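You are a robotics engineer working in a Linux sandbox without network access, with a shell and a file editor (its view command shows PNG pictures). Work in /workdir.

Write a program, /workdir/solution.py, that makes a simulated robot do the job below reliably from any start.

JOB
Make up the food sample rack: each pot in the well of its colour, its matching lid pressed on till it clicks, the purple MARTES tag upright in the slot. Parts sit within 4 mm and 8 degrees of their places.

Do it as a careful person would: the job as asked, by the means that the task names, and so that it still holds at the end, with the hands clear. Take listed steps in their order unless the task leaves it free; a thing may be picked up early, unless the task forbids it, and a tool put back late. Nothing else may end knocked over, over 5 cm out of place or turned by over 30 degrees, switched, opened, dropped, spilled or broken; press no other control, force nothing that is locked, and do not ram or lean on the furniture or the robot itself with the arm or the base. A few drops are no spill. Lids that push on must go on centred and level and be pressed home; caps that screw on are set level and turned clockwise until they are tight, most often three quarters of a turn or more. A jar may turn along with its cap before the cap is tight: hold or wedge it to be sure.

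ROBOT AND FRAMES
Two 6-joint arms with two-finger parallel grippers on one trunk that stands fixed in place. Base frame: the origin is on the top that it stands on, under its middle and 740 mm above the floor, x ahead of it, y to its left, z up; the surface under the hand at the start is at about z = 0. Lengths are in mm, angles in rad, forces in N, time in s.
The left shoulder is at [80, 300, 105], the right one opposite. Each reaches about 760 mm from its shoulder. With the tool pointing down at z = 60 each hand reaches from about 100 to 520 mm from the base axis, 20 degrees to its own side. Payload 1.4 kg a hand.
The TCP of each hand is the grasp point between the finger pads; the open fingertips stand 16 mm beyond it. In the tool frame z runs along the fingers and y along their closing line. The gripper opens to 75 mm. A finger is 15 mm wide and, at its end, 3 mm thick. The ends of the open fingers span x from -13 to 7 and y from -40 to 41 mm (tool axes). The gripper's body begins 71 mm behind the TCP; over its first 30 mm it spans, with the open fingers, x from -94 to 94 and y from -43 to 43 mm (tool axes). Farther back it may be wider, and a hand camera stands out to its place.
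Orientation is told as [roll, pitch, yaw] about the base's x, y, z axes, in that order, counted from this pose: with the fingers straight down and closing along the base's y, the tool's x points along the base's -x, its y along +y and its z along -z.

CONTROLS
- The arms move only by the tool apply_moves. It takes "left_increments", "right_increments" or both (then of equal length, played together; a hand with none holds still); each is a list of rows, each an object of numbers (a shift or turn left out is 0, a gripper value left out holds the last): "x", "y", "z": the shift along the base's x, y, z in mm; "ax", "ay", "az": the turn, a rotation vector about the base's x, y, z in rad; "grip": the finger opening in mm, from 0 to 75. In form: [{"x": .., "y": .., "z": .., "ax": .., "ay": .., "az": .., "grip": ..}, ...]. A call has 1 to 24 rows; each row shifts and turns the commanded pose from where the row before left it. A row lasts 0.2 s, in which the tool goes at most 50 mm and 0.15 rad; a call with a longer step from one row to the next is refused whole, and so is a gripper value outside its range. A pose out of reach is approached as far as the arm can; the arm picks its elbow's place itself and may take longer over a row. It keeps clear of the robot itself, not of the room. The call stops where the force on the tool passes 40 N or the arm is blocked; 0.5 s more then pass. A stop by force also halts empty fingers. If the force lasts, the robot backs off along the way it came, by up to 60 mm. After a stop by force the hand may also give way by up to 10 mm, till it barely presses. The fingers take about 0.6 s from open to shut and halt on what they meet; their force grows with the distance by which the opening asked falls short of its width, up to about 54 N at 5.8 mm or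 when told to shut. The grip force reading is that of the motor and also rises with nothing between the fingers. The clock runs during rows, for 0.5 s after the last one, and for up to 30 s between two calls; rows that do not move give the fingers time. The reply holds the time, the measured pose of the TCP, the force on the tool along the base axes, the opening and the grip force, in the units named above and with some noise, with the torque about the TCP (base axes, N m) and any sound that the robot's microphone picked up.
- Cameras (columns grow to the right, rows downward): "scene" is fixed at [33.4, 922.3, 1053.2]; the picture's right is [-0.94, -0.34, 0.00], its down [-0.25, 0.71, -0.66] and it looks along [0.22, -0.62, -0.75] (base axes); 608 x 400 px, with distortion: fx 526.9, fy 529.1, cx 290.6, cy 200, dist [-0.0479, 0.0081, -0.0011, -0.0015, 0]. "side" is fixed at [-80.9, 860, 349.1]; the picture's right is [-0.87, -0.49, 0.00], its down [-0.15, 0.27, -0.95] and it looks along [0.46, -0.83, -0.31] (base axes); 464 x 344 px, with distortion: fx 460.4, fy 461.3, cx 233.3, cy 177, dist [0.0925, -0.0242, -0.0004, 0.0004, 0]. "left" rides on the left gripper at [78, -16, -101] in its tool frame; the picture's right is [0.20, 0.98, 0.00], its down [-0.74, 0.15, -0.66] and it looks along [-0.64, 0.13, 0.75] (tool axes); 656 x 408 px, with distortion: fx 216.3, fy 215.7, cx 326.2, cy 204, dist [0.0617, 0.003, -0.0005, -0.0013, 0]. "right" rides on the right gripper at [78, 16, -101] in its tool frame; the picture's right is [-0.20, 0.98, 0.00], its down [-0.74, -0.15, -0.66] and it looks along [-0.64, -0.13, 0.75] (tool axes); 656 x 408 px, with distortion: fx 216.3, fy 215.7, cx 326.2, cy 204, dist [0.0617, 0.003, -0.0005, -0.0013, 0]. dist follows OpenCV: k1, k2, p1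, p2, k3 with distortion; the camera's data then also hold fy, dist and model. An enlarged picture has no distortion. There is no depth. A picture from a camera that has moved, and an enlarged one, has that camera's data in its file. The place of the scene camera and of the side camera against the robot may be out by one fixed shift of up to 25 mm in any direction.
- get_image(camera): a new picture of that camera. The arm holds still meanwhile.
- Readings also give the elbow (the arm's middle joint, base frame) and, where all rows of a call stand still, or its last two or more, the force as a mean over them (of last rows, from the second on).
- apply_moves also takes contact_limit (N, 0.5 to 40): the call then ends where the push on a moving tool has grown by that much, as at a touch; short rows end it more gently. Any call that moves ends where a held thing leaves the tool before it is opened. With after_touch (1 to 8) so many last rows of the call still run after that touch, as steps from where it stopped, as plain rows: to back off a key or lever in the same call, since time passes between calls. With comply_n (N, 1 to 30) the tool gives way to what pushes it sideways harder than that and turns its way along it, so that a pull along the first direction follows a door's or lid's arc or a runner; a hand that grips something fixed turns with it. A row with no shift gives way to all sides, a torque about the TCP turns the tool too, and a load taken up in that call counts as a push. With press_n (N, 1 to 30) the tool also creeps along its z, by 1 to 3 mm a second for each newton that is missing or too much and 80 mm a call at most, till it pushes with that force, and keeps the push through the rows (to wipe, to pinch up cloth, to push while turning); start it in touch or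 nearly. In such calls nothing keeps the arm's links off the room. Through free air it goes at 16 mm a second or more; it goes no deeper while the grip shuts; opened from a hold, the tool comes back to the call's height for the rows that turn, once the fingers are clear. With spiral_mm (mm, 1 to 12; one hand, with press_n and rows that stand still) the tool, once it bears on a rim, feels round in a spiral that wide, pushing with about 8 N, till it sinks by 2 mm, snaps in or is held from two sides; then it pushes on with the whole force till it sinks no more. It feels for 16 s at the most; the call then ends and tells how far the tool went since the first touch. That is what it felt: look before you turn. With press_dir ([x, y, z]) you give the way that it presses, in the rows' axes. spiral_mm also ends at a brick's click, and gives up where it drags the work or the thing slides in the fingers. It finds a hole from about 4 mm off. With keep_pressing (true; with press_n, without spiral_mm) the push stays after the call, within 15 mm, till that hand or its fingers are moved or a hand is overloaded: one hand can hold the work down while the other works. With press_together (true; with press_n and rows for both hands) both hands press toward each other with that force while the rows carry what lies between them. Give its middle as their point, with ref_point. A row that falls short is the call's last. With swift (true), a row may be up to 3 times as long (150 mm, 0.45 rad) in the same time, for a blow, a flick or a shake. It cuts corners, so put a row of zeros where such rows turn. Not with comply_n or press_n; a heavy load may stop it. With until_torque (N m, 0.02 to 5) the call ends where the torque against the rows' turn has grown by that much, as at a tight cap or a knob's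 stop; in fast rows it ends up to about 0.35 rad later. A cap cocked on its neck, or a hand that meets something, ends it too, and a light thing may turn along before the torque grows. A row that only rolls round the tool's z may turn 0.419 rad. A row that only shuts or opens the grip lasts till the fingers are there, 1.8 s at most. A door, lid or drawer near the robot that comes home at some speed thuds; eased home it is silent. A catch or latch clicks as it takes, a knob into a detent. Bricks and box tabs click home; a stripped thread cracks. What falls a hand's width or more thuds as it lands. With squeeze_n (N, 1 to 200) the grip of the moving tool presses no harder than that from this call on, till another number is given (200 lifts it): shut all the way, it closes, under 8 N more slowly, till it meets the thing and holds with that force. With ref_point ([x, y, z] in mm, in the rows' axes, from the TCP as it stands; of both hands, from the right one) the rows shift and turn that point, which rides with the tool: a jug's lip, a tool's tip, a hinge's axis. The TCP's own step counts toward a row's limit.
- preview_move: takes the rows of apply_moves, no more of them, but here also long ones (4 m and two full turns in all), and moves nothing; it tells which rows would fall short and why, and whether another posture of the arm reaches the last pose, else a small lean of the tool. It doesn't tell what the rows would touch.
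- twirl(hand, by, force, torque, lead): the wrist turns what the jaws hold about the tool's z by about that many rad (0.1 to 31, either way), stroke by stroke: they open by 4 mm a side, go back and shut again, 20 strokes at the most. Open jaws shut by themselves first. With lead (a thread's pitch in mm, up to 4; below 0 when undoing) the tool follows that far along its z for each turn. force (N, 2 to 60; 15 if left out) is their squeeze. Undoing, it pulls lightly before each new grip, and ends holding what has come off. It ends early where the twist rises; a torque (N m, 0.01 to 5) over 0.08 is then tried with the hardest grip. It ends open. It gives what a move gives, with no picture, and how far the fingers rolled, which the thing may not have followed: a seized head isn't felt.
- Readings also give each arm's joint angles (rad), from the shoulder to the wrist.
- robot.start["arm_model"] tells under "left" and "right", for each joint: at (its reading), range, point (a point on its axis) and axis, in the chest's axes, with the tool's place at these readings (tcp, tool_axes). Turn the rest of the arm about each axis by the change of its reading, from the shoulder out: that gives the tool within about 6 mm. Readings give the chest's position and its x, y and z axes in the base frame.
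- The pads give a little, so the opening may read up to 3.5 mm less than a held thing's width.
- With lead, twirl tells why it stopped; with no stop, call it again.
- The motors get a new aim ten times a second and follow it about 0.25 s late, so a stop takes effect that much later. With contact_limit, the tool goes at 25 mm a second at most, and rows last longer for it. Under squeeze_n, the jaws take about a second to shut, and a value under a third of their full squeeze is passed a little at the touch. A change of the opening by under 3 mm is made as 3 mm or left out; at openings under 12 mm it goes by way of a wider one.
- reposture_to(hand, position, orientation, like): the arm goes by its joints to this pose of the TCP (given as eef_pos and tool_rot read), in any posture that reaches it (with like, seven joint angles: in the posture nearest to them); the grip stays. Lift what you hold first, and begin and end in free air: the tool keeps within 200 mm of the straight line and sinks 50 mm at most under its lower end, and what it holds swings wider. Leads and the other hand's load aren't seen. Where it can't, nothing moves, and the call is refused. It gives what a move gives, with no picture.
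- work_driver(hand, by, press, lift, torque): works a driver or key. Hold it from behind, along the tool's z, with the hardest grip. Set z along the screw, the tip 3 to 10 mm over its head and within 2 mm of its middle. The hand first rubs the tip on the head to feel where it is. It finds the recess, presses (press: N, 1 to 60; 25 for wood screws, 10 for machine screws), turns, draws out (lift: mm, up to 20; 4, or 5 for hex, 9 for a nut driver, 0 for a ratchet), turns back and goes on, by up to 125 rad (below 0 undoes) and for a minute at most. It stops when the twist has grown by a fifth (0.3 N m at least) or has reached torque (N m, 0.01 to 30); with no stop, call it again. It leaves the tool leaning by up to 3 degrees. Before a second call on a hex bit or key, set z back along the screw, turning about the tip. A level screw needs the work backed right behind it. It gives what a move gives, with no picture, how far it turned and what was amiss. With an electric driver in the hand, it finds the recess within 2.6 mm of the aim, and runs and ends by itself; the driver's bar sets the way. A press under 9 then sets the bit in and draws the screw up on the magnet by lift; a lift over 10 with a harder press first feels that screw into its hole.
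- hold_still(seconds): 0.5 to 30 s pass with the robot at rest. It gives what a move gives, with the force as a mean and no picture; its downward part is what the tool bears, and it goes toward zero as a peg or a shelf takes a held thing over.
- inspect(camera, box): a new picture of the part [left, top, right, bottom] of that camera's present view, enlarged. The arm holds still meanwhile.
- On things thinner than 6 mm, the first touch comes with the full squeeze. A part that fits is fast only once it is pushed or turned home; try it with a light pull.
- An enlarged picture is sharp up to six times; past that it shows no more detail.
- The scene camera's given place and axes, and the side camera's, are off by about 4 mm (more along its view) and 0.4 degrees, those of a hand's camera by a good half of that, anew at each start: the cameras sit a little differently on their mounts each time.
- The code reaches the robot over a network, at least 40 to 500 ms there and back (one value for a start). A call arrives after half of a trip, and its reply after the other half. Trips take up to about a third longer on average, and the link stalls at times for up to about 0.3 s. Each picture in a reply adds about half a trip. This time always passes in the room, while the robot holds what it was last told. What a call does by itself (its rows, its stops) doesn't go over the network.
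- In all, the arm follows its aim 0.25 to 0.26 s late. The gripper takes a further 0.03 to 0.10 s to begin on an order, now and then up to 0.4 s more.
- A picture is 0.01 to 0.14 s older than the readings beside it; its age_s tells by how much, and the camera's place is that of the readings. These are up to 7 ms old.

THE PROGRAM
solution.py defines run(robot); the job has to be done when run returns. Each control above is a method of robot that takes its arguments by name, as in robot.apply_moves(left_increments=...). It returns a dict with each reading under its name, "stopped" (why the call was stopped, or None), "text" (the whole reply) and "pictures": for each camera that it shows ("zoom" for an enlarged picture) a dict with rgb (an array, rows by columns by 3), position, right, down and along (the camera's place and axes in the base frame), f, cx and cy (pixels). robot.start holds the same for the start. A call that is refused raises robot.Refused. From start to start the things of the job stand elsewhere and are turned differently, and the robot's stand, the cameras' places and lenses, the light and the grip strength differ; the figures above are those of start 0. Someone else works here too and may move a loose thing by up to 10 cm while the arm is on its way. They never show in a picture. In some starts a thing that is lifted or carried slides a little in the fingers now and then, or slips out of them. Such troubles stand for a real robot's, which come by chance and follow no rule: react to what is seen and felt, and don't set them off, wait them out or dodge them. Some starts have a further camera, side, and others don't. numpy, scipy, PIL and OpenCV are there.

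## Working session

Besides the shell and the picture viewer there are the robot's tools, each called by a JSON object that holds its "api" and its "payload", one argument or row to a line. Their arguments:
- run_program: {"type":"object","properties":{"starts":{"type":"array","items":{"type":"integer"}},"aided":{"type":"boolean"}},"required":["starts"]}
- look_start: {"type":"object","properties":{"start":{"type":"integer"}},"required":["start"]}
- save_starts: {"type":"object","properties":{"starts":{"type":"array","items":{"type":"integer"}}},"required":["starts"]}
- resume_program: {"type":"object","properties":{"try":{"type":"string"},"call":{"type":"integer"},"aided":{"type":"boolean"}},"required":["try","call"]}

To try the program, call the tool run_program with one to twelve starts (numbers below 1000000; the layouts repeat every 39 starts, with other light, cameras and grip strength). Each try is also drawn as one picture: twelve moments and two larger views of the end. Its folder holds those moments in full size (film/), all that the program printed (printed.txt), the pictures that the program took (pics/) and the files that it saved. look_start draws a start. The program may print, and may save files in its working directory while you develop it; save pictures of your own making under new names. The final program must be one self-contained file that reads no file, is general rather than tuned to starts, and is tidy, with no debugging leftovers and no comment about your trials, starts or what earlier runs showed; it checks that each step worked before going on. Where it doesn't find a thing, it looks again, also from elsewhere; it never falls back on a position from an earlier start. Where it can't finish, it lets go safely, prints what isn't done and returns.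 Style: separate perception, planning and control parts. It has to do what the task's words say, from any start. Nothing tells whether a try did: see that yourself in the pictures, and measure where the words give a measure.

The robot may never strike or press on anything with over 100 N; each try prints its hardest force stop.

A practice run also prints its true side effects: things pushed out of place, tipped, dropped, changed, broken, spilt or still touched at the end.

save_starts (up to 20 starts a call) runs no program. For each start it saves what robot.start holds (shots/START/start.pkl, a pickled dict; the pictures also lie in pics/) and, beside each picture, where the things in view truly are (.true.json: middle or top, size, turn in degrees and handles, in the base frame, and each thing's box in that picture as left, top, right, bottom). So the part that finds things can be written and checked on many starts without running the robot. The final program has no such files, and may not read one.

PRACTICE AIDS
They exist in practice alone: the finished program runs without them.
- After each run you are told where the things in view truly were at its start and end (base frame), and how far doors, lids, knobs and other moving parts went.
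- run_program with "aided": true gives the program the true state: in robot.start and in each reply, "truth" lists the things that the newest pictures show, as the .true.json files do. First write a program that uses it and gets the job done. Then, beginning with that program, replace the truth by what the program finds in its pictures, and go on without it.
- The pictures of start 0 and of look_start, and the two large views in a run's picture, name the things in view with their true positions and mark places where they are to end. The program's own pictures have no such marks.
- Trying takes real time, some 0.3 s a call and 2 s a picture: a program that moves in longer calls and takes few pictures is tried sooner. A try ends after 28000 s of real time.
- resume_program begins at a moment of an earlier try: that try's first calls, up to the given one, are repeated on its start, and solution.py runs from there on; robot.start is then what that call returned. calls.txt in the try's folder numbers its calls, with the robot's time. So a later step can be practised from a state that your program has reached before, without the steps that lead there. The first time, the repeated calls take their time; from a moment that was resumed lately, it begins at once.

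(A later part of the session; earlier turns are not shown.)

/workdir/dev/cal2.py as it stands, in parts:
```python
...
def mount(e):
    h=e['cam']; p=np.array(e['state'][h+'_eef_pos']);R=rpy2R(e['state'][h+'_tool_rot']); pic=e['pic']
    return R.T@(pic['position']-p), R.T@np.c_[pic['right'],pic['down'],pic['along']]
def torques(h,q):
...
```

View /workdir/dev/m1.png

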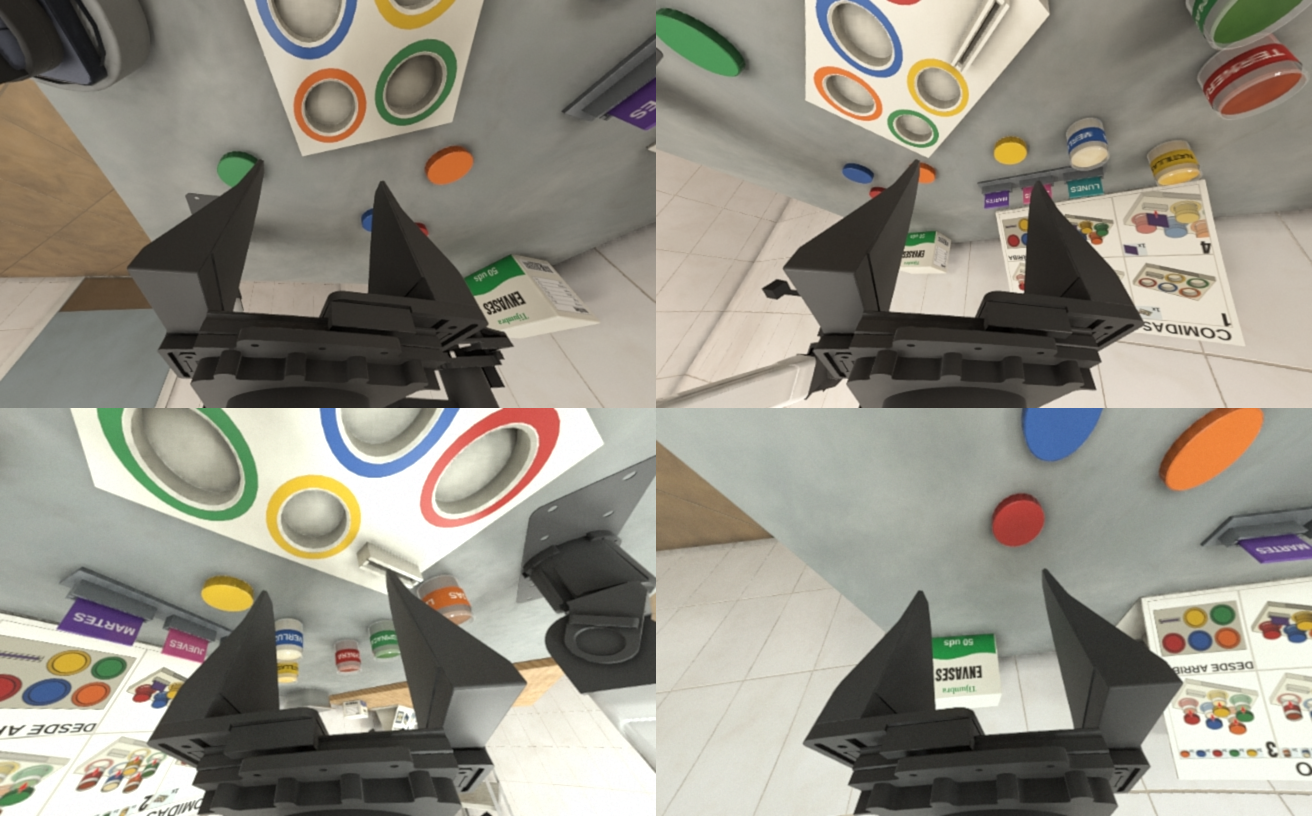

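```bash
mkdir -p /workdir/src; cd /workdir; cat > src/a_model.py <<'E'
"""Makes up the food sample rack: pots into their wells, lids pressed on, the purple tag into the slot.

Models      the arms, the hands and the things of the job.
Perception  one filter for the places of the things and the errors of the arms, fed by colour edges
            in the pictures of the hand cameras.
Planning    which hand takes a thing, how it leans and turns, and the way that it goes.
Control     rows for the robot, and the skills made of them.

Lengths are in mm and angles in rad. A pose is a 4 x 4 matrix. "Read" poses are what the motors tell,
"true" poses are those in the map, whose z = 0 is the table.
"""
import copy
import itertools
from collections import namedtuple

import cv2
import numpy as np
from scipy.spatial import ConvexHull
from scipy.spatial.transform import Rotation

# ======================================================================================================
# Geometry
# ======================================================================================================

X, Y, Z = np.eye(3)


def turn(vector):
    return cv2.Rodrigues(np.array(vector, float))[0]


def turn_vector(rotation):
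    return Rotation.from_matrix(rotation).as_rotvec()


def frame(origin=(0, 0, 0), rotation=np.eye(3)):
    pose = np.eye(4)
    pose[:3, :3], pose[:3, 3] = rotation, origin
    return pose


def inverse(pose):
    return frame(-pose[:3, :3].T @ pose[:3, 3], pose[:3, :3].T)


def mapped(pose, points):
    return np.asarray(points) @ pose[:3, :3].T + pose[:3, 3]


def raised(pose, by):
    return frame(by * Z) @ pose


def heading(vector):
    return np.arctan2(vector[1], vector[0])


def wrapped(angle):
    return (angle + np.pi) % (2 * np.pi) - np.pi


def lean(pose):
    """Angle between a thing's own up and the vertical."""
    return np.arccos(np.clip(pose[2, 2], -1, 1))


def circle(angles):
    return np.c_[np.cos(angles), np.sin(angles), np.zeros(len(angles))]


def unit(vectors):
    return vectors / np.maximum(np.linalg.norm(vectors, axis=-1, keepdims=True), 1e-9)


# A solid is convex, and given by FACES planes (normal, offset) that are negative inside.
FACES = 14


def box(low, high):
    planes = np.r_[np.c_[np.eye(3), -np.array(high, float)], np.c_[-np.eye(3), low]]
    return np.resize(planes, (FACES, 4))


def cylinder(radius, bottom, top):
    sides = circle(np.linspace(0, 2 * np.pi, FACES - 2, endpoint=False))
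    return np.r_[np.c_[sides, np.full(len(sides), -radius)], [[0, 0, 1, -top], [0, 0, -1, bottom]]]


def hull(points):
    return np.resize(np.unique(ConvexHull(points).equations.round(6), axis=0), (FACES, 4))


def gaps(solids, points):
    """Distance from each point to the nearest solid."""
    return (solids[..., :3] @ points.T + solids[..., 3:]).max(1).min(0, initial=np.inf)


def hidden(solids, points, eye, margin):
    """Which points have a solid, grown by the margin, between them and the eye."""
    at_point = solids[..., :3] @ points.T + solids[..., 3:] - margin
    at_eye = solids[..., :3] @ eye[:, None] + solids[..., 3:] - margin
    crossing = at_point / np.where(at_point == at_eye, 1e-9, at_point - at_eye)
    enters = np.where(at_point > at_eye, crossing, 0).max(1).clip(0)
    leaves = np.where(at_point < at_eye, crossing, 1).min(1).clip(max=1)
    return (enters < leaves).any(0)


# ======================================================================================================
# Models: the robot
# ======================================================================================================

SIDES = {"left": 1, "right": -1}
FOOT = {side: np.array([60., 300. * sign, 0.]) for side, sign in SIDES.items()}
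SHOULDER_OUT, SHOULDER_UP, UPPER_ARM, WRIST_LINK = 20., 105., 264., 74.
FOREARM = np.array([245., 0., 60.])
WRIST_TO_TCP = np.array([166.3, 0., -44.])
FLANGE_TO_TOOL = np.array([[0., 0., 1.], [0., 1., 0.], [-1., 0., 0.]])
TOOL_DOWN = np.diag([-1., 1., -1.])
JOINT_LOW = np.array([-2.583, -1.536, 0.035, -1.536, 0.035, -2.059])
JOINT_HIGH = np.array([3.019, 2.059, 3.054, 1.536, 3.107, 2.059])
LINK_WEIGHTS = np.array([12.8, 9.8, 4.4, 8.8])
WIDE_OPEN, FINGERTIP = 75., 16.


def forward(side, joints):
    """The tool's pose at these joint angles, and the places of shoulder, elbow and the two wrist joints."""
    sign = SIDES[side]
    rotation = turn(-sign * joints[0] * Z)
    chain = [FOOT[side] + rotation @ [SHOULDER_OUT, 0, SHOULDER_UP]]
    for angle, link in ((joints[1], UPPER_ARM * Z), (joints[2] - np.pi / 2, FOREARM), (joints[3], WRIST_LINK * X)):
        rotation = rotation @ turn(angle * Y)
        chain.append(chain[-1] + rotation @ link)
    rotation = rotation @ turn(sign * (joints[4] - np.pi / 2) * Z) @ turn(-sign * joints[5] * X)
    return frame(chain[-1] + rotation @ WRIST_TO_TCP, rotation @ FLANGE_TO_TOOL), np.array(chain)


def backward(side, tool):
    """Joint angles for the tool's pose; where it is too far, those of the arm stretched toward it."""
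    sign = SIDES[side]
    flange = tool[:3, :3] @ FLANGE_TO_TOOL.T
    wrist = tool[:3, 3] - flange @ WRIST_TO_TCP - FOOT[side]
    azimuth = heading(wrist)
    flange = turn(-azimuth * Z) @ flange
    pitch, swing = np.arctan2(-flange[2, 0], flange[0, 0]), np.arcsin(np.clip(flange[1, 0], -1, 1))
    rolled = turn(-swing * Z) @ turn(-pitch * Y) @ flange
    out = np.hypot(*wrist[:2]) - SHOULDER_OUT - WRIST_LINK * np.cos(pitch)
    up = wrist[2] - SHOULDER_UP + WRIST_LINK * np.sin(pitch)
    span = np.hypot(out, up)
    bend = np.arccos(np.clip((UPPER_ARM ** 2 + span ** 2 - FOREARM @ FOREARM) / (2 * UPPER_ARM * span), -1, 1))
    shoulder = np.arctan2(out, up) - bend
    slope = np.arctan2(UPPER_ARM * np.cos(shoulder) - up, out - UPPER_ARM * np.sin(shoulder))
    slope += np.arctan2(FOREARM[2], FOREARM[0])
    return np.array([-sign * azimuth, shoulder, slope - shoulder + np.pi / 2, pitch - slope,
                     np.pi / 2 + sign * swing, -sign * np.arctan2(rolled[2, 1], rolled[1, 1])])


def gravity_torques(side, joints):
    """What the arm's own weight puts on shoulder, elbow and wrist, in N m."""
    tool, chain = forward(side, joints)
    masses = np.r_[(chain[:-1] + chain[1:]) / 2, [chain[-1] + 60 * tool[:3, 2]]]
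    outward = turn(-SIDES[side] * joints[0] * Z) @ X
    return np.array([LINK_WEIGHTS[i:] @ (masses[i:] - chain[i]) @ outward for i in range(3)]) / 1000


# What sets an arm's true pose off its readings. PLAY is the part that changes from move to move.
BASE_SHIFT, BASE_TURN, OFFSET, SAG, CAMERA_SHIFT, CAMERA_TURN, PLAY = (
    slice(a, b) for a, b in itertools.pairwise((0, 3, 6, 12, 15, 18, 21, 27)))
ERROR_SPREAD = np.r_[12, 5, 5, np.radians([0.4, 1.2, 0.05]),
                     np.radians([0.7, 1.2, 1.5, 2.5, 2.5, 2.5]), np.radians([0.12, 0.2, 1.0]),
                     2.5, 2.5, 2.5, np.radians([0.3, 0.3, 0.3]),
                     np.radians([0.12, 0.05, 0.06, 0.08, 0.08, 0.08])]


def base_error(side, errors):
    return frame(FOOT[side] + errors[BASE_SHIFT], turn(errors[BASE_TURN])) @ frame(-FOOT[side])


def joint_errors(errors, torques):
    return errors[OFFSET] + errors[PLAY] + np.r_[0, errors[SAG] * torques, 0, 0]


def true_pose(side, errors, read):
    joints = backward(side, read)
    joints = joints + joint_errors(errors, gravity_torques(side, joints))
    return base_error(side, errors) @ forward(side, joints)[0]


def read_pose(side, errors, true):
    joints = backward(side, inverse(base_error(side, errors)) @ true)
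    torques = gravity_torques(side, joints - errors[OFFSET])
    return forward(side, joints - joint_errors(errors, torques))[0]


def hand_balls(side, opening):
    """Centres and radii of balls that stand for the hand and its camera, in the tool's frame."""
    balls = [(-44, 0, z, 30) for z in (-100, -130, -160)]
    balls += [(-110, 0, -166, 32), (76, -16 * SIDES[side], -106, 22), (40, -8 * SIDES[side], -115, 12)]
    for sign, (height, thickness) in itertools.product(
            (-1, 1), ((0, 3), (8, 4), (16, 5), (25, 7), (35, 10), (50, 17), (70, 26), (87, 28))):
        for x in np.linspace(7, -5 - 0.93 * height, 2 + height // 15):
            balls.append((x, sign * (opening / 2 + thickness), FINGERTIP - height, 0))
    return np.array(balls, float)


def finger_solids(opening):
    corners = np.array([(7, 0, 16), (-5, 0, 16), (7, 3, 16), (-5, 3, 16),
                        (7, 0, -70), (7, 24, -70), (-85, 0, -70), (-85, 24, -70)]) + opening / 2 * Y
    return np.array([hull(corners * [1, sign, 1]) for sign in (-1, 1)])


# ======================================================================================================
# Models: the things. Each has its origin in the middle of its underside.
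# ======================================================================================================

# Hue and its tolerance in degrees, least saturation, least brightness.
PAINT = {"red": (359, 11, .45, 40), "orange": (22, 10, .5, 40), "yellow": (46, 12, .45, 40),
         "green": (135, 25, .25, 30), "blue": (220, 18, .33, 40),
         "purple": (265, 20, .35, 30), "pink": (325, 16, .35, 40), "teal": (185, 14, .35, 30)}
FOOD = {"red": (10, 12, .35, 40), "orange": (24, 10, .35, 40), "yellow": (45, 12, .3, 40),
        "green": (112, 28, .25, 30), "blue": (42, 22, .1, 140)}
WELLS = {"orange": (-80, 40), "blue": (0, 40), "red": (80, 40), "green": (-80, -40), "yellow": (0, -40)}

RACK_HALF, RACK_TOP, WELL_FLOOR, RING_INNER, RING_OUTER = (125, 83), 26., 4., 28., 36.
SLOT, SLOT_FLOOR, SLOT_TOP = (80, -40), 26., 44.
POT_RADIUS, POT_HEIGHT, FOOD_RADIUS, FOOD_TOP = 24.5, 58., 22.4, 51.8
LABEL_RADIUS, LABEL_BOTTOM, LABEL_TOP = 24.7, 19.6, 44.7
LID_RADIUS, LID_HEIGHT, LID_HOME = 27.8, 13.6, 47.
TAG_HALF, TAG_HEIGHT, HOLDER_FLOOR, HOLDER_TOP = (27.5, 2.), 52., 6., 24.

Thing = namedtuple("Thing", "kind colour")
RACK, TAG = Thing("rack", "white"), Thing("tag", "purple")
POTS = [Thing("pot", colour) for colour in WELLS]
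LIDS = [Thing("lid", colour) for colour in WELLS]
THINGS = [RACK, *POTS, *LIDS, TAG, Thing("tag", "pink"), Thing("tag", "teal")]

SOLIDS = {
    "rack": np.array([box((-RACK_HALF[0], -RACK_HALF[1], 0), (*RACK_HALF, RACK_TOP)),
                      box((SLOT[0] - 33, SLOT[1] - 7, 0), (SLOT[0] + 33, SLOT[1] + 7, SLOT_TOP))]),
    "pot": np.array([cylinder(POT_RADIUS, 0, POT_HEIGHT)]),
    "lid": np.array([cylinder(LID_RADIUS, 0, LID_HEIGHT)]),
    "tag": np.array([box((-TAG_HALF[0], -TAG_HALF[1], 0), (*TAG_HALF, TAG_HEIGHT))])}
HOLDER_PIECE = np.array([box((-43, -20, -HOLDER_FLOOR), (43, 20, 0)),
                         box((-43, -7, 0), (43, 7, HOLDER_TOP - HOLDER_FLOOR))])


def edge(points, along, outward, paint):
    """Rows of an outline: a point, the edge's direction, a direction away from the paint, the paint."""
    return np.hstack([np.broadcast_to(part, (len(points), np.shape(part)[-1]))
                      for part in (points, along, outward, paint)])


AROUND = circle(np.linspace(0, 2 * np.pi, 48, endpoint=False))
TANGENTS = np.cross(Z, AROUND)


def flanks(radius, heights, eye, paint):
    """The two lines where a cylinder turns away from the eye."""
    spread = np.arccos(min(radius / np.hypot(*eye[:2]), 1))
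    normals = circle(heading(eye) + np.array([-spread, spread])) if spread > 0.5 else []
    return [edge(radius * normal + np.outer(heights, Z), Z, normal, paint) for normal in normals]


def facing(radius, height, eye):
    return (unit(eye - radius * AROUND - height * Z) * AROUND).sum(1)


def rack_outline(colour, eye):
    return [edge(radius * AROUND + (*well, RACK_TOP), TANGENTS, sign * AROUND, PAINT[name])
            for name, well in WELLS.items() for radius, sign in ((RING_OUTER, 1), (RING_INNER, -1))]


def pot_outline(colour, eye):
    parts = flanks(LABEL_RADIUS, np.linspace(LABEL_BOTTOM + 3, LABEL_TOP - 3, 6), eye, PAINT[colour])
    for height, outward in ((LABEL_BOTTOM, -Z), (LABEL_TOP, Z)):
        label = edge(LABEL_RADIUS * AROUND + height * Z, TANGENTS, outward, PAINT[colour])
        parts.append(label[facing(LABEL_RADIUS, height, eye) > 0.15])
    food = edge(FOOD_RADIUS * AROUND + FOOD_TOP * Z, TANGENTS, AROUND, FOOD[colour])
    return parts + [food[(facing(FOOD_RADIUS, FOOD_TOP, eye) < 0) & (eye[2] > FOOD_TOP)]]


def lid_outline(colour, eye):
    parts = flanks(LID_RADIUS, np.linspace(3, LID_HEIGHT - 3, 3), eye, PAINT[colour])
    for height, normal, end_seen in ((0, -Z, eye[2] < 0), (LID_HEIGHT, Z, eye[2] > LID_HEIGHT)):
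        rim = edge(LID_RADIUS * AROUND + height * Z, TANGENTS, unit(AROUND + normal), PAINT[colour])
        side = facing(LID_RADIUS, height, eye)
        parts.append(rim[side < -0.03 if end_seen else side > 0.05])
    return parts


def tag_outline(colour, eye):
    half, middle, parts = np.array([*TAG_HALF, TAG_HEIGHT / 2]), TAG_HEIGHT / 2 * Z, []
    for along, first, second in ((X, Y, Z), (Z, X, Y)):
        steps = np.outer(np.linspace(-0.85, 0.85, 14), along * half)
        for a, b in itertools.product((first, -first), (second, -second)):
            corner = middle + (a + b) * half
            if ((eye - corner) @ a) * ((eye - corner) @ b) < 0:
                parts.append(edge(corner + steps, along, unit(a + b), PAINT[colour]))
    return parts


OUTLINES = {"rack": rack_outline, "pot": pot_outline, "lid": lid_outline, "tag": tag_outline}
E
cat > src/b_percep.py <<'E'


# ======================================================================================================
# Perception
# ======================================================================================================

def painted(hsv, paint):
    hue, tolerance, saturation, brightness = paint
    return ((np.abs((hsv[..., 0] - hue + 180) % 360 - 180) < tolerance)
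            & (hsv[..., 1] > saturation) & (hsv[..., 2] > brightness))


def camera_pose(picture):
    axes = np.c_[picture["right"], picture["down"], picture["along"]]
    return frame(picture["position"], Rotation.from_matrix(axes).as_matrix())


class View:
    """A picture of a hand camera, with its colour cast taken out."""

    def __init__(self, side, picture, mount, opening):
        self.side, self.mount, self.opening = side, mount, opening
        self.read = camera_pose(picture) @ inverse(mount)
        self.focal = np.array([picture["f"], picture.get("fy", picture["f"])])
        self.centre = np.array([picture["cx"], picture["cy"]])
        self.distortion = np.array(picture.get("dist", np.zeros(5)), float)
        rgb = picture["rgb"].astype(np.float32)
        self.size = np.array(rgb.shape[1::-1])
        self.rgb = rgb / self._cast(rgb[::4, ::4].reshape(-1, 3))
        self.hsv = cv2.cvtColor(cv2.GaussianBlur(self.rgb, (0, 0), 0.7), cv2.COLOR_RGB2HSV)

    @staticmethod
    def _cast(pixels):
        top = pixels.max(1)
        greys = pixels[(pixels.min(1) > 0.75 * top) & (top > 90) & (top < 220)]
        return np.median(greys / greys.mean(1, keepdims=True), 0) if len(greys) > 200 else np.float32(1)

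    def project(self, points):
        """Pixels of points in the camera's frame."""
        x, y = np.clip(points[:, :2] / np.maximum(points[:, 2:], 1e-3), -3, 3).T
        k1, k2, p1, p2, k3 = self.distortion
        r2 = x * x + y * y
        gain = 1 + r2 * (k1 + r2 * (k2 + r2 * k3))
        return self.centre + self.focal * np.c_[x * gain + 2 * p1 * x * y + p2 * (r2 + 2 * x * x),
                                                y * gain + 2 * p2 * x * y + p1 * (r2 + 2 * y * y)]

    def rays(self, pixels):
        matrix = np.array([[self.focal[0], 0, self.centre[0]], [0, self.focal[1], self.centre[1]], [0, 0, 1]])
        flat = cv2.undistortPoints(np.array(pixels, float).reshape(-1, 1, 2), matrix, self.distortion)[:, 0]
        return np.c_[flat, np.ones(len(flat))]

    def contains(self, pixels):
        return ((pixels > 4) & (pixels < self.size - 5)).all(1)

    def blobs(self, paint):
        """The convex outlines of the patches of one paint."""
        mask = cv2.morphologyEx(np.uint8(painted(self.hsv, paint)), cv2.MORPH_CLOSE, np.ones((3, 3)))
        contours = cv2.findContours(mask, cv2.RETR_EXTERNAL, cv2.CHAIN_APPROX_SIMPLE)[0]
        return [cv2.convexHull(contour)[:, 0] for contour in contours if cv2.contourArea(contour) > 25]

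    def find_edges(self, pixels, normals, paints, window):
        """How far along each normal the paint ends, in pixels; nan where it doesn't within the window."""
        steps = np.arange(-np.ceil(window) - 2, np.ceil(window) + 2.1, 0.5)
        lines = np.float32(pixels[:, None] + normals[:, None] * steps[:, None])
        colours = cv2.remap(self.rgb, lines, None, cv2.INTER_LINEAR, borderMode=cv2.BORDER_REPLICATE)
        inside = painted(cv2.cvtColor(colours, cv2.COLOR_RGB2HSV), paints.T[..., None])
        change = np.linalg.norm(colours[:, 5:-1] - colours[:, 1:-5], axis=2)
        before, here, after = change[:, :-2], change[:, 1:-1], change[:, 2:]
        score = here * (here >= before) * (here >= after) * np.exp(-0.5 * (steps[4:-4] / window) ** 2)
        score *= (inside[:, :-8] | inside[:, 1:-7]) * (1 - 0.8 * inside[:, 8:])
        best = np.arange(len(pixels)), score.argmax(1)
        peak = 0.25 * (before - after)[best] / np.minimum((before - 2 * here + after)[best], -1e-6)
        return np.where(score[best] > 8, steps[4:-4][best[1]] + peak, np.nan)


ARM_STATES = len(ERROR_SPREAD)
STATES = len(SIDES) * ARM_STATES + 6 * len(THINGS)
ARM_SLOT = {side: slice(i * ARM_STATES, (i + 1) * ARM_STATES) for i, side in enumerate(SIDES)}
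THING_SLOT = {thing: slice(STATES - 6 * (i + 1), STATES - 6 * i) for i, thing in enumerate(THINGS)}


def twist(change):
    return np.r_[change[:3, 3], turn_vector(change[:3, :3])]


def twist_about(pose):
    """Takes a shift along the pose's axes and a turn about its origin to a twist about the map's origin."""
    rotation = pose[:3, :3]
    return np.block([[rotation, np.cross(pose[:3, 3], rotation.T).T], [np.zeros((3, 3)), rotation]])


class Belief:
    """The arms' errors and the things' poses, with their joint covariance.

    The pose of a held thing is in its tool's frame. A thing's states are a shift and a turn in its own frame.
    """

    def __init__(self):
        self.errors = {side: np.zeros(ARM_STATES) for side in SIDES}
        self.poses, self.holders = {}, {}
        self.covariance = np.diag(np.r_[np.tile(ERROR_SPREAD, len(SIDES)), np.zeros(6 * len(THINGS))] ** 2)

    def shifted(self, step=np.zeros(STATES)):
        other = copy.copy(self)
        other.errors = {side: self.errors[side] + step[slot] for side, slot in ARM_SLOT.items()}
        other.poses = {thing: pose @ frame(step[THING_SLOT[thing]][:3], turn(step[THING_SLOT[thing]][3:]))
                       for thing, pose in self.poses.items()}
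        other.holders, other.covariance = dict(self.holders), self.covariance.copy()
        return other

    def _restart(self, states, spread):
        self.covariance[states, :] = self.covariance[:, states] = 0
        self.covariance[states, states] = np.diag(np.square(spread))

    def put(self, thing, pose, spread, holder=None):
        self.forget(thing)
        self.poses[thing] = pose
        if holder:
            self.holders[thing] = holder
        self._restart(THING_SLOT[thing], spread)

    def forget(self, thing):
        self.poses.pop(thing, None)
        self.holders.pop(thing, None)

    def loosen(self, thing, spread):
        self.covariance[THING_SLOT[thing], THING_SLOT[thing]] += np.diag(np.square(spread))

    def renew_play(self, side):
        self.errors[side][PLAY] = 0
        first = ARM_SLOT[side].start
        self._restart(slice(first + PLAY.start, first + PLAY.stop), ERROR_SPREAD[PLAY])

    def frames(self, view, nudge=0):
        """True poses of the tool and of the camera when the picture was taken."""
        errors = self.errors[view.side] + nudge
        tool = true_pose(view.side, errors, view.read)
        return tool, tool @ frame(errors[CAMERA_SHIFT]) @ view.mount @ frame(rotation=turn(errors[CAMERA_TURN]))

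    def place(self, thing, tool):
        return tool @ self.poses[thing] if thing in self.holders else self.poses[thing]

    def solids(self, but=()):
        """What stands on the table, with the piece of the holder under each tag that is in it."""
        solids = [np.zeros((0, FACES, 4))]
        for thing, pose in self.poses.items():
            if thing in self.holders:
                continue
            if thing not in but:
                solids.append(SOLIDS[thing.kind] @ inverse(pose))
            if thing.kind == "tag" and lean(pose) < 0.3 and pose[2, 3] < (HOLDER_FLOOR + SLOT_FLOOR) / 2:
                solids.append(HOLDER_PIECE @ inverse(pose))
        return np.concatenate(solids)


class Support(namedtuple("Support", "points share matched")):
    """Points of a thing's outline that should show, their share of the whole, and the share of them found."""

    @property
    def in_view(self):
        return self.points >= 14

    @property
    def confirmed(self):
        return self.in_view and self.matched >= 0.55


class EdgeFit:
    """Corrects a belief by the outlines of things in one picture: an iterated Kalman step."""

    EDGE_NOISE, NARROW_WINDOW, FARTHEST = 0.5, 2.5, 650.

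    def __init__(self, view, belief):
        self.view = view
        self.fingers = finger_solids(view.opening)
        self.tool_motion, self.camera_motion = np.zeros((2, 6, STATES))
        tool, camera = belief.frames(view)
        for i, nudge in enumerate(1e-5 * np.eye(ARM_STATES), ARM_SLOT[view.side].start):
            nudged_tool, nudged_camera = belief.frames(view, nudge)
            self.tool_motion[:, i] = 1e5 * twist(nudged_tool @ inverse(tool))
            self.camera_motion[:, i] = 1e5 * twist(nudged_camera @ inverse(camera))

    def motion(self, belief, thing, pose):
        """The thing's twist against the camera, per unit of each state."""
        motion = self.tool_motion * (thing in belief.holders) - self.camera_motion
        motion[:, THING_SLOT[thing]] = twist_about(pose)
        return motion

    def outline(self, belief, thing, tool, camera):
        """The part of the outline that should show: pixels, normals, paints, and pixels moved per twist."""
        view, pose, eye = self.view, belief.place(thing, tool), camera[:3, 3]
        rows = np.vstack([np.zeros((0, 13)), *OUTLINES[thing.kind](thing.colour, mapped(inverse(pose), eye))])
        whole, points = max(len(rows), 1), mapped(pose, rows[:, :3])
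        seen = mapped(inverse(camera), points)
        keep = view.contains(view.project(seen)) & (np.linalg.norm(seen, axis=1) < self.FARTHEST)
        if keep.any():
            solids = [belief.solids(but=[thing]), self.fingers @ inverse(tool)]
            solids += [SOLIDS[other.kind] @ inverse(tool @ belief.poses[other])
                       for other, side in belief.holders.items() if other != thing and side == view.side]
            keep[keep] = ~hidden(np.concatenate(solids), points[keep], eye, 1.5)
        rows, points, seen = rows[keep], points[keep], seen[keep]
        pixels = view.project(seen)
        slopes = np.stack([(view.project(seen + 0.01 * axis) - pixels) / 0.01 for axis in camera[:3, :3]], 2)
        along = unit(np.einsum("nij,nj->ni", slopes, rows[:, 3:6] @ pose[:3, :3].T))
        normals = along[:, ::-1] * [1, -1]
        gradients = np.einsum("ni,nij->nj", normals, slopes)
        signs = np.sign((gradients * (rows[:, 6:9] @ pose[:3, :3].T)).sum(1))[:, None]
        normals, gradients = normals * signs, gradients * signs
        return pixels, normals, rows[:, 9:], np.c_[gradients, np.cross(points, gradients)], len(rows) / whole

    def first_window(self, belief, thing, levers, motion):
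        spread = np.sqrt(((levers @ (motion @ belief.covariance @ motion.T)) * levers).sum(1).max())
        scale = np.median(np.linalg.norm(levers[:, :3], axis=1))
        return max(min(3 * spread, (24 if thing == RACK else 15) * scale), 4)

    def run(self, prior, things, start=None):
        """The corrected belief, and the support that each thing has in it."""
        step = np.zeros(STATES) if start is None else start
        windows, supports, settled = {}, {}, 0
        while settled < 2:
            belief = prior.shifted(step)
            tool, camera = belief.frames(self.view)
            information, pull = np.zeros((STATES, STATES)), np.zeros(STATES)
            for thing in things:
                pixels, normals, paints, levers, share = self.outline(belief, thing, tool, camera)
                supports[thing] = Support(len(pixels), share, 0.)
                if not supports[thing].in_view:
                    windows[thing] = self.NARROW_WINDOW
                    continue
                motion = self.motion(belief, thing, belief.place(thing, tool))
                if thing in windows:
                    windows[thing] = max(0.7 * windows[thing], self.NARROW_WINDOW)
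                else:
                    windows[thing] = self.first_window(prior, thing, levers, motion)
                misses = self.view.find_edges(pixels, normals, paints, windows[thing])
                found = np.isfinite(misses)
                misses, levers = misses[found], levers[found]
                noise = self.EDGE_NOISE * windows[thing] / self.NARROW_WINDOW
                weights = 1 / (noise ** 2 + misses ** 2 / 1.5)
                information += motion.T @ (levers.T * weights @ levers) @ motion
                pull += motion.T @ (levers.T @ (weights * misses))
                supports[thing] = Support(len(pixels), share, np.sum(np.abs(misses) < 1) / len(pixels))
            covariance = np.linalg.solve(np.eye(STATES) + prior.covariance @ information, prior.covariance)
            step = covariance @ (pull + information @ step)
            settled += all(window <= self.NARROW_WINDOW for window in windows.values())
        belief = prior.shifted(step)
        belief.covariance = (covariance + covariance.T) / 2
        return belief, supports

    def explain(self, prior, thing, found):
        """The step by which the prior agrees with where a thing was found; None if the thing has been moved."""
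        marks = [(*well, RACK_TOP) for well in WELLS.values()] if thing == RACK else [10 * Z]
        expected = mapped(prior.poses[thing], marks)
        seen = mapped(prior.frames(self.view)[1] @ inverse(found.frames(self.view)[1]) @ found.poses[thing], marks)
        levers = np.vstack([np.c_[np.eye(3), np.cross(point, np.eye(3))] for point in expected])
        slopes = levers @ self.motion(prior, thing, prior.poses[thing])
        miss = (seen - expected).ravel()
        weighted = np.linalg.solve(slopes @ prior.covariance @ slopes.T + 4 * np.eye(len(miss)), miss)
        return prior.covariance @ slopes.T @ weighted if miss @ weighted < 30 else None


def patches(view, camera, colour, height):
    """Where the patches of a paint lie if they are at this height: their middles and their outlines."""
    for blob in view.blobs(PAINT[colour]):
        rays = view.rays(blob) @ camera[:3, :3].T
        moments = cv2.moments(blob)
        middle = camera[:3, :3] @ view.rays([moments["m10"] / moments["m00"], moments["m01"] / moments["m00"]])[0]
        if unit(middle)[2] < -0.2:
            reach = (height - camera[2, 3]) / middle[2]
            yield camera[:3, 3] + reach * middle, camera[:3, 3] + reach * rays


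def rack_guesses(view, camera):
    """Poses of the rack from pairs of ring-sized patches, those that explain the most patches first."""
    rings = [(colour, middle[:2]) for colour in WELLS for middle, outline in patches(view, camera, colour, RACK_TOP)
             if 45 < np.linalg.norm(np.ptp(outline, axis=0)) < 170]
    guesses = []
    for (first, a), (second, b) in itertools.combinations(rings, 2):
        span = np.subtract(WELLS[second], WELLS[first])
        if first != second and 0.75 < np.linalg.norm(b - a) / np.linalg.norm(span) < 1.33:
            rotation = turn((heading(b - a) - heading(span)) * Z)
            origin = (a + b - rotation[:2, :2] @ np.add(WELLS[first], WELLS[second])) / 2
            misses = [np.linalg.norm(origin + rotation[:2, :2] @ WELLS[colour] - middle) for colour, middle in rings]
            guesses.append((sum(max(1 - miss / 30, 0) for miss in misses), frame((*origin, 0), rotation)))
    return [pose for score, pose in sorted(guesses, key=lambda guess: -guess[0])[:3] if score > 2]


def part_guesses(view, camera, thing):
    """Poses of a pot, lid or tag from each patch of its paint that has about the right width."""
    height = {"pot": (LABEL_BOTTOM + LABEL_TOP) / 2, "lid": LID_HEIGHT * 0.6,
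              "tag": (HOLDER_TOP + HOLDER_FLOOR + TAG_HEIGHT) / 2}[thing.kind]
    for middle, outline in patches(view, camera, thing.colour, height):
        away = unit((middle - camera[:3, 3]) * [1, 1, 0])
        width = np.ptp(outline @ np.cross(Z, away))
        if not 20 < width < 75 or min(np.linalg.norm(middle - foot) for foot in FOOT.values()) > 680:
            continue
        if thing.kind == "tag":
            for yaw in heading(away) + np.pi / 2 + np.array([0, -0.6, 0.6]):
                yield frame((*middle[:2], HOLDER_FLOOR), turn(yaw * Z))
        else:
            yield frame(middle * [1, 1, 0] + (10 if thing.kind == "pot" else 0) * away)


class Perception:
    """Keeps the belief up to date: follows the things that it knows and looks for the others."""

    ON_TABLE = (60, 60, 0.15, 0.002, 0.002, 0.5)
    DRIFT = (0.1, 0.1, 0, 0, 0, 0)
    CREEP = (0.7, 0.2, 0.7, 0.01, 0.01, 0.01)

    def __init__(self):
        self.belief = Belief()
        self.seated = set()
        self.viewpoints = {thing: [] for thing in THINGS}

    def is_sure_of(self, thing):
        """Whether the thing has been seen from two places, as a picture of it wouldn't be."""
        places = self.viewpoints[thing]
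        return thing in self.belief.poses and len(places) > 1 and np.linalg.norm(np.ptp(places, axis=0)) > 40

    def observe(self, view):
        """Takes in a picture, and tells the support that each known thing has in it."""
        prior = self.belief
        prior.renew_play(view.side)
        for thing in prior.poses:
            prior.loosen(thing, self.CREEP if thing in prior.holders else self.DRIFT)
        fit = EdgeFit(view, prior)
        things = [thing for thing in prior.poses if prior.holders.get(thing, view.side) == view.side
                  and not (thing.kind == "pot" and Thing("lid", thing.colour) in self.seated)]
        supports = {}
        while True:
            self.belief, latest = fit.run(prior, things)
            supports.update(latest)
            if not any(support.in_view and not support.confirmed for support in latest.values()):
                break
            things = [thing for thing in things if latest[thing].confirmed]
        for thing in THINGS:
            if not (thing in supports and supports[thing].confirmed or thing in self.seated | set(prior.holders)):
                supports.update(self._detect(fit, thing, supports))
        eye = self.belief.frames(view)[1][:3, 3]
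        for thing, support in supports.items():
            if support.confirmed:
                self.viewpoints[thing].append(eye)
        return supports

    def _detect(self, fit, thing, supports):
        camera = self.belief.frames(fit.view)[1]
        guesses = rack_guesses(fit.view, camera) if thing == RACK else part_guesses(fit.view, camera, thing)
        explained = [other for other, support in supports.items() if support.confirmed]
        taken = self.belief.solids(but=set(THINGS) - set(explained))
        best, found = Support(0, 0, 0.7), None
        for guess in guesses:
            if thing.kind in ("pot", "lid") and gaps(taken, guess[None, :3, 3] + 5 * Z)[0] < 5:
                continue
            trial = self.belief.shifted()
            trial.put(thing, guess, self.ON_TABLE)
            trial, support = fit.run(trial, [thing])
            support = support[thing]
            if support.points >= 24 and support.share > 0.4 and support.matched > best.matched:
                best, found = support, trial
        if found is None:
            return {}
        step = fit.explain(self.belief, thing, found) if thing in self.belief.poses else None
        if step is not None:
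            same, support = fit.run(self.belief, [thing], step)
            if support[thing].matched > best.matched - 0.1:
                self.belief = same
                return support
        if thing == RACK and RACK in self.belief.poses:
            moved = found.poses[RACK] @ inverse(self.belief.poses[RACK])
            for part in self.seated:
                found.put(part, moved @ found.poses[part], SEATED_SPREAD)
        self.belief, self.viewpoints[thing] = found, []
        return {thing: best}


SEATED_SPREAD = (1.5, 1.5, 1.5, 0.03, 0.03, 0.03)
E
cat > dev/load.py <<'E'
import sys,types,glob
def load():
    src=''.join(open(f).read() for f in sorted(glob.glob('/workdir/src/*.py')))
    open('/workdir/dev/prog.py','w').write(src)
    sys.path.insert(0,'/workdir/dev'); import prog; return prog
E
cat > dev/dbg.py <<'E'
import cv2,numpy as np
def draw(P,view,belief,supports=None,k=2):
    im=cv2.resize(np.clip(view.rgb,0,255).astype(np.uint8)[::-1,::-1,::-1],None,fx=k,fy=k,interpolation=cv2.INTER_CUBIC)
    fit=P.EdgeFit(view,belief); tool,cam=belief.frames(view); f=lambda u:tuple(np.int32((view.size-1-u+.5)*k))
    for t in belief.poses:
        if belief.holders.get(t,view.side)!=view.side: continue
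        px,n,pa,lev,sh=fit.outline(belief,t,tool,cam)
        if not len(px): continue
        m=view.find_edges(px,n,pa,2.5)
        for u,mm in zip(px,m): cv2.circle(im,f(u),1,(0,255,0) if abs(mm)<1 else (255,0,255),-1)
        s=(supports or {}).get(t)
        if s: cv2.putText(im,f'{t.kind[0]}{t.colour[0]} {s.matched:.2f}',f(px.mean(0)),0,.45,(0,0,0),1)
    return im
FOODN={'meat':'red','lentil':'orange','custard':'yellow','spinach':'green','fish':'blue'}
def errors(P,belief,truth):
    "errors of the map against the truth, after aligning the racks"
    T={}; lids=[]
    for t in truth:
        n=t['name'].split()
        if t['name']=='sample rack': rack=P.frame((*t['centre'][:2],0),P.turn(np.radians(t['yaw'])*P.Z))
        elif t['name']=='sample lid': lids.append(np.array(t['centre']))
        elif n[-1]=='sample': T[P.Thing('pot',FOODN[n[0]])]=np.array(t['centre'])
        elif n[-1]=='tag': T[P.Thing('tag',{'tuesday':'purple','thursday':'pink','monday':'teal'}[n[0]])]=np.array(t['centre'])
    A=rack@P.inverse(belief.poses[P.RACK]) if P.RACK in belief.poses else np.eye(4); out={}
    for t,p in belief.poses.items():
        if t==P.RACK or t in belief.holders: continue
        c=P.mapped(A@p,[0,0,{'pot':29,'lid':7,'tag':26}[t.kind]])
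        g=min(lids,key=lambda l:np.linalg.norm(l-c)) if t.kind=='lid' else T.get(t)
        if g is not None: out[t]=c-g
    return out
E
cat > dev/t1.py <<'E'
import sys,pickle,time,json; sys.path.insert(0,'/workdir/dev')
from load import load; P=load(); import numpy as np,cv2,dbg
from scipy.spatial.transform import Rotation
np.set_printoptions(precision=1,suppress=True,linewidth=200)
run=sys.argv[1]; L=[e for e in pickle.load(open(f'runs/{run}/log.pkl','rb')) if e['cam'] in P.SIDES]
st=run.split('start')[1]; truth=json.load(open(f'shots/{st}/pics/000_scene.true.json'))['things']
per=P.Perception(); M={}
idx=eval(sys.argv[2]) if len(sys.argv)>2 else range(len(L))
for i in idx:
    e=L[i]; h=e['cam']
    if h not in M:
        T=P.frame(e['state'][h+'_eef_pos'],Rotation.from_euler('xyz',e['state'][h+'_tool_rot']).as_matrix()@P.TOOL_DOWN); M[h]=P.inverse(T)@P.camera_pose(e['pic'])
    t0=time.time(); v=P.View(h,e['pic'],M[h],75); s=per.observe(v); b=per.belief
    sd=np.sqrt(np.diag(b.covariance))[P.ARM_SLOT[h]]
    print(i,h[0],f'{time.time()-t0:.2f}s',' '.join(f"{t.kind[0]}{t.colour[:2]}:{x.matched*100:.0f}{'' if x.confirmed else '!'}" for t,x in s.items() if x.in_view),'|',b.errors[h][P.CAMERA_SHIFT],sd[P.CAMERA_SHIFT])
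    cv2.imwrite(f'/tmp/v{i}.png',dbg.draw(P,v,b,s))
for t,d in dbg.errors(P,per.belief,truth).items(): print(t.kind,t.colour,d,end='; ')
E
python3 dev/t1.py 006_start21 'list(range(0,72,3))'
```

```text
0 l 1.18s rwh:96 pbl:86 pye:92 lor:97 lbl:100 lgr:100 lye:95 tpu:91 tte:100 | [0.1 0.  0. ] [2.5 2.5 2.4]
3 l 0.24s rwh:100 lor:96 lbl:100 lgr:100 | [ 0.   1.5 -0.5] [2.  1.6 2.3]
6 l 0.61s rwh:100 lor:98 lbl:98 lgr:94 lye:100 tpu:97 lre:100 | [ 0.6  1.6 -0.6] [1.2 1.4 2.2]
9 l 0.34s rwh:99 pbl:91 lor:98 lbl:100 lgr:100 lye:98 tpu:94 tte:100 lre:100 tpi:100 | [ 0.5  1.3 -1.1] [0.8 1.  1.8]
12 l 0.41s rwh:100 pbl:88 pye:92 lor:100 lbl:100 lye:98 tpu:81 lre:89 tpi:100 pre:92 pgr:88 | [ 1.2  1.4 -2.9] [0.7 0.8 1.6]
15 l 0.69s rwh:100 pbl:91 lor:100 lbl:100 lye:92 tte:100 tpi:100 | [ 0.7  1.3 -3.2] [0.6 0.7 1.5]
18 l 0.28s rwh:100 pbl:88 lor:100 lbl:100 lgr:98 lye:98 tpu:97 tte:84 lre:100 tpi:100 | [ 0.8  1.3 -3.5] [0.6 0.7 1.4]
21 l 0.33s rwh:89 pbl:81 lor:98 lbl:100 lgr:100 lye:98 tpu:94 tte:75 lre:100 tpi:94 | [ 0.7  1.4 -3.7] [0.5 0.7 1.2]
24 l 0.48s pye:96 pre:82 | [ 0.7  1.5 -3.7] [0.5 0.7 1.2]
27 l 0.55s rwh:100 pbl:81 pye:93 lor:98 lbl:100 lye:96 tte:91 lre:97 tpi:48! | [ 0.6  1.6 -2.9] [0.4 0.7 1.1]
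30 l 0.49s rwh:100 pbl:78 pye:68 lor:100 lye:96 pre:81 pgr:78 tte:91 | [ 0.6  1.7 -2.9] [0.4 0.7 1. ]
33 l 0.32s pye:94 pre:90 | [ 0.6  1.7 -2.9] [0.4 0.7 1. ]
36 r 0.73s rwh:93 pbl:76 pye:15! lor:96 lye:96 pre:29! tte:0! por:80 | [ 0.4 -0.3  0.1] [2.4 2.4 2.4]
39 r 0.37s rwh:99 pbl:63 lor:100 lbl:96 lye:94 tpu:91 lre:100 tpi:94 pre:71 pgr:79 tte:69 por:79 | [-0.1 -0.2 -0. ] [1.8 1.9 2.4]
42 r 0.32s rwh:91 pbl:87 pye:90 lor:96 lye:98 lre:90 tpi:94 pgr:73 tte:66 por:73 | [-1.  -0.4  0.4] [1.4 1.6 2. ]
45 r 0.35s rwh:92 lye:98 tpu:93 tpi:100 pre:63 pgr:59 tte:72 por:77 | [-0.7 -0.2  0.3] [0.9 1.3 1.8]
48 r 0.45s rwh:100 pbl:81 pye:91 lye:100 tpu:91 tpi:100 pre:76 pgr:71 tte:29! por:83 | [-1.3 -0.1  0.2] [0.8 1.2 1.4]
51 r 0.19s rwh:99 pbl:86 pye:78 lor:98 lbl:100 lye:96 tpu:56 lre:100 tpi:94 pgr:81 tte:88 por:82 | [-1.6  0.1  0.3] [0.7 0.8 1.2]
54 r 0.41s rwh:89 pbl:77 pye:87 lor:100 lye:98 tpu:66 pre:67 por:70 | [-1.5  0.1 -0. ] [0.7 0.8 1.1]
57 r 0.37s rwh:99 lbl:100 lye:98 tpu:91 lre:100 tpi:100 pre:71 pgr:72 tte:100 por:74 | [-1.4  0.1 -0. ] [0.6 0.7 1. ]
60 r 0.34s lor:95 lbl:100 tpu:96 lre:100 | [-1.6 -0.1 -0.3] [0.5 0.7 1. ]
63 r 0.15s  | [-1.6 -0.1 -0.3] [0.5 0.7 1. ]
66 r 0.44s rwh:97 pbl:72 lor:98 lbl:100 lye:96 tpu:91 lre:100 tpi:91 pgr:56 tte:56 por:72 | [-1.4  0.1 -0. ] [0.5 0.7 0.9]
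69 r 0.29s lor:97 lbl:100 tpu:88 lre:100 | [-1.5  0.1  0.2] [0.4 0.7 0.9]
pot blue [ 2.5 -0.5 -0.3]; pot yellow [ 4.4  0.1 -0.3]; lid orange [-0.1 -1.5 -1. ]; lid blue [-1.8 -1.3 -1.1]; lid green [-1.6  0.5 -0.5]; lid yellow [ 1.4 -0.6 -0.5]; tag purple [ 0.9 -1.5 -1.5]; lid red [-0.9 -2.6 -1.3]; tag pink [ 2.8 -1.3 -1. ]; pot red [ 2.6  1.  -0.2]; pot green [ 1.5  1.2 -0.2]; tag teal [ 0.9 -1.2 -1.5]; pot orange [ 1.1  0.7 -0.2]; 
```

```bash
cd /workdir; python3 - <<'E'
import cv2,numpy as np
a=[cv2.imread(f'/tmp/v{i}.png') for i in (30,45)]
cv2.imwrite('dev/m1.png',np.vstack([x[150:816] for x in a]))
E
```

```text
(no output)
```

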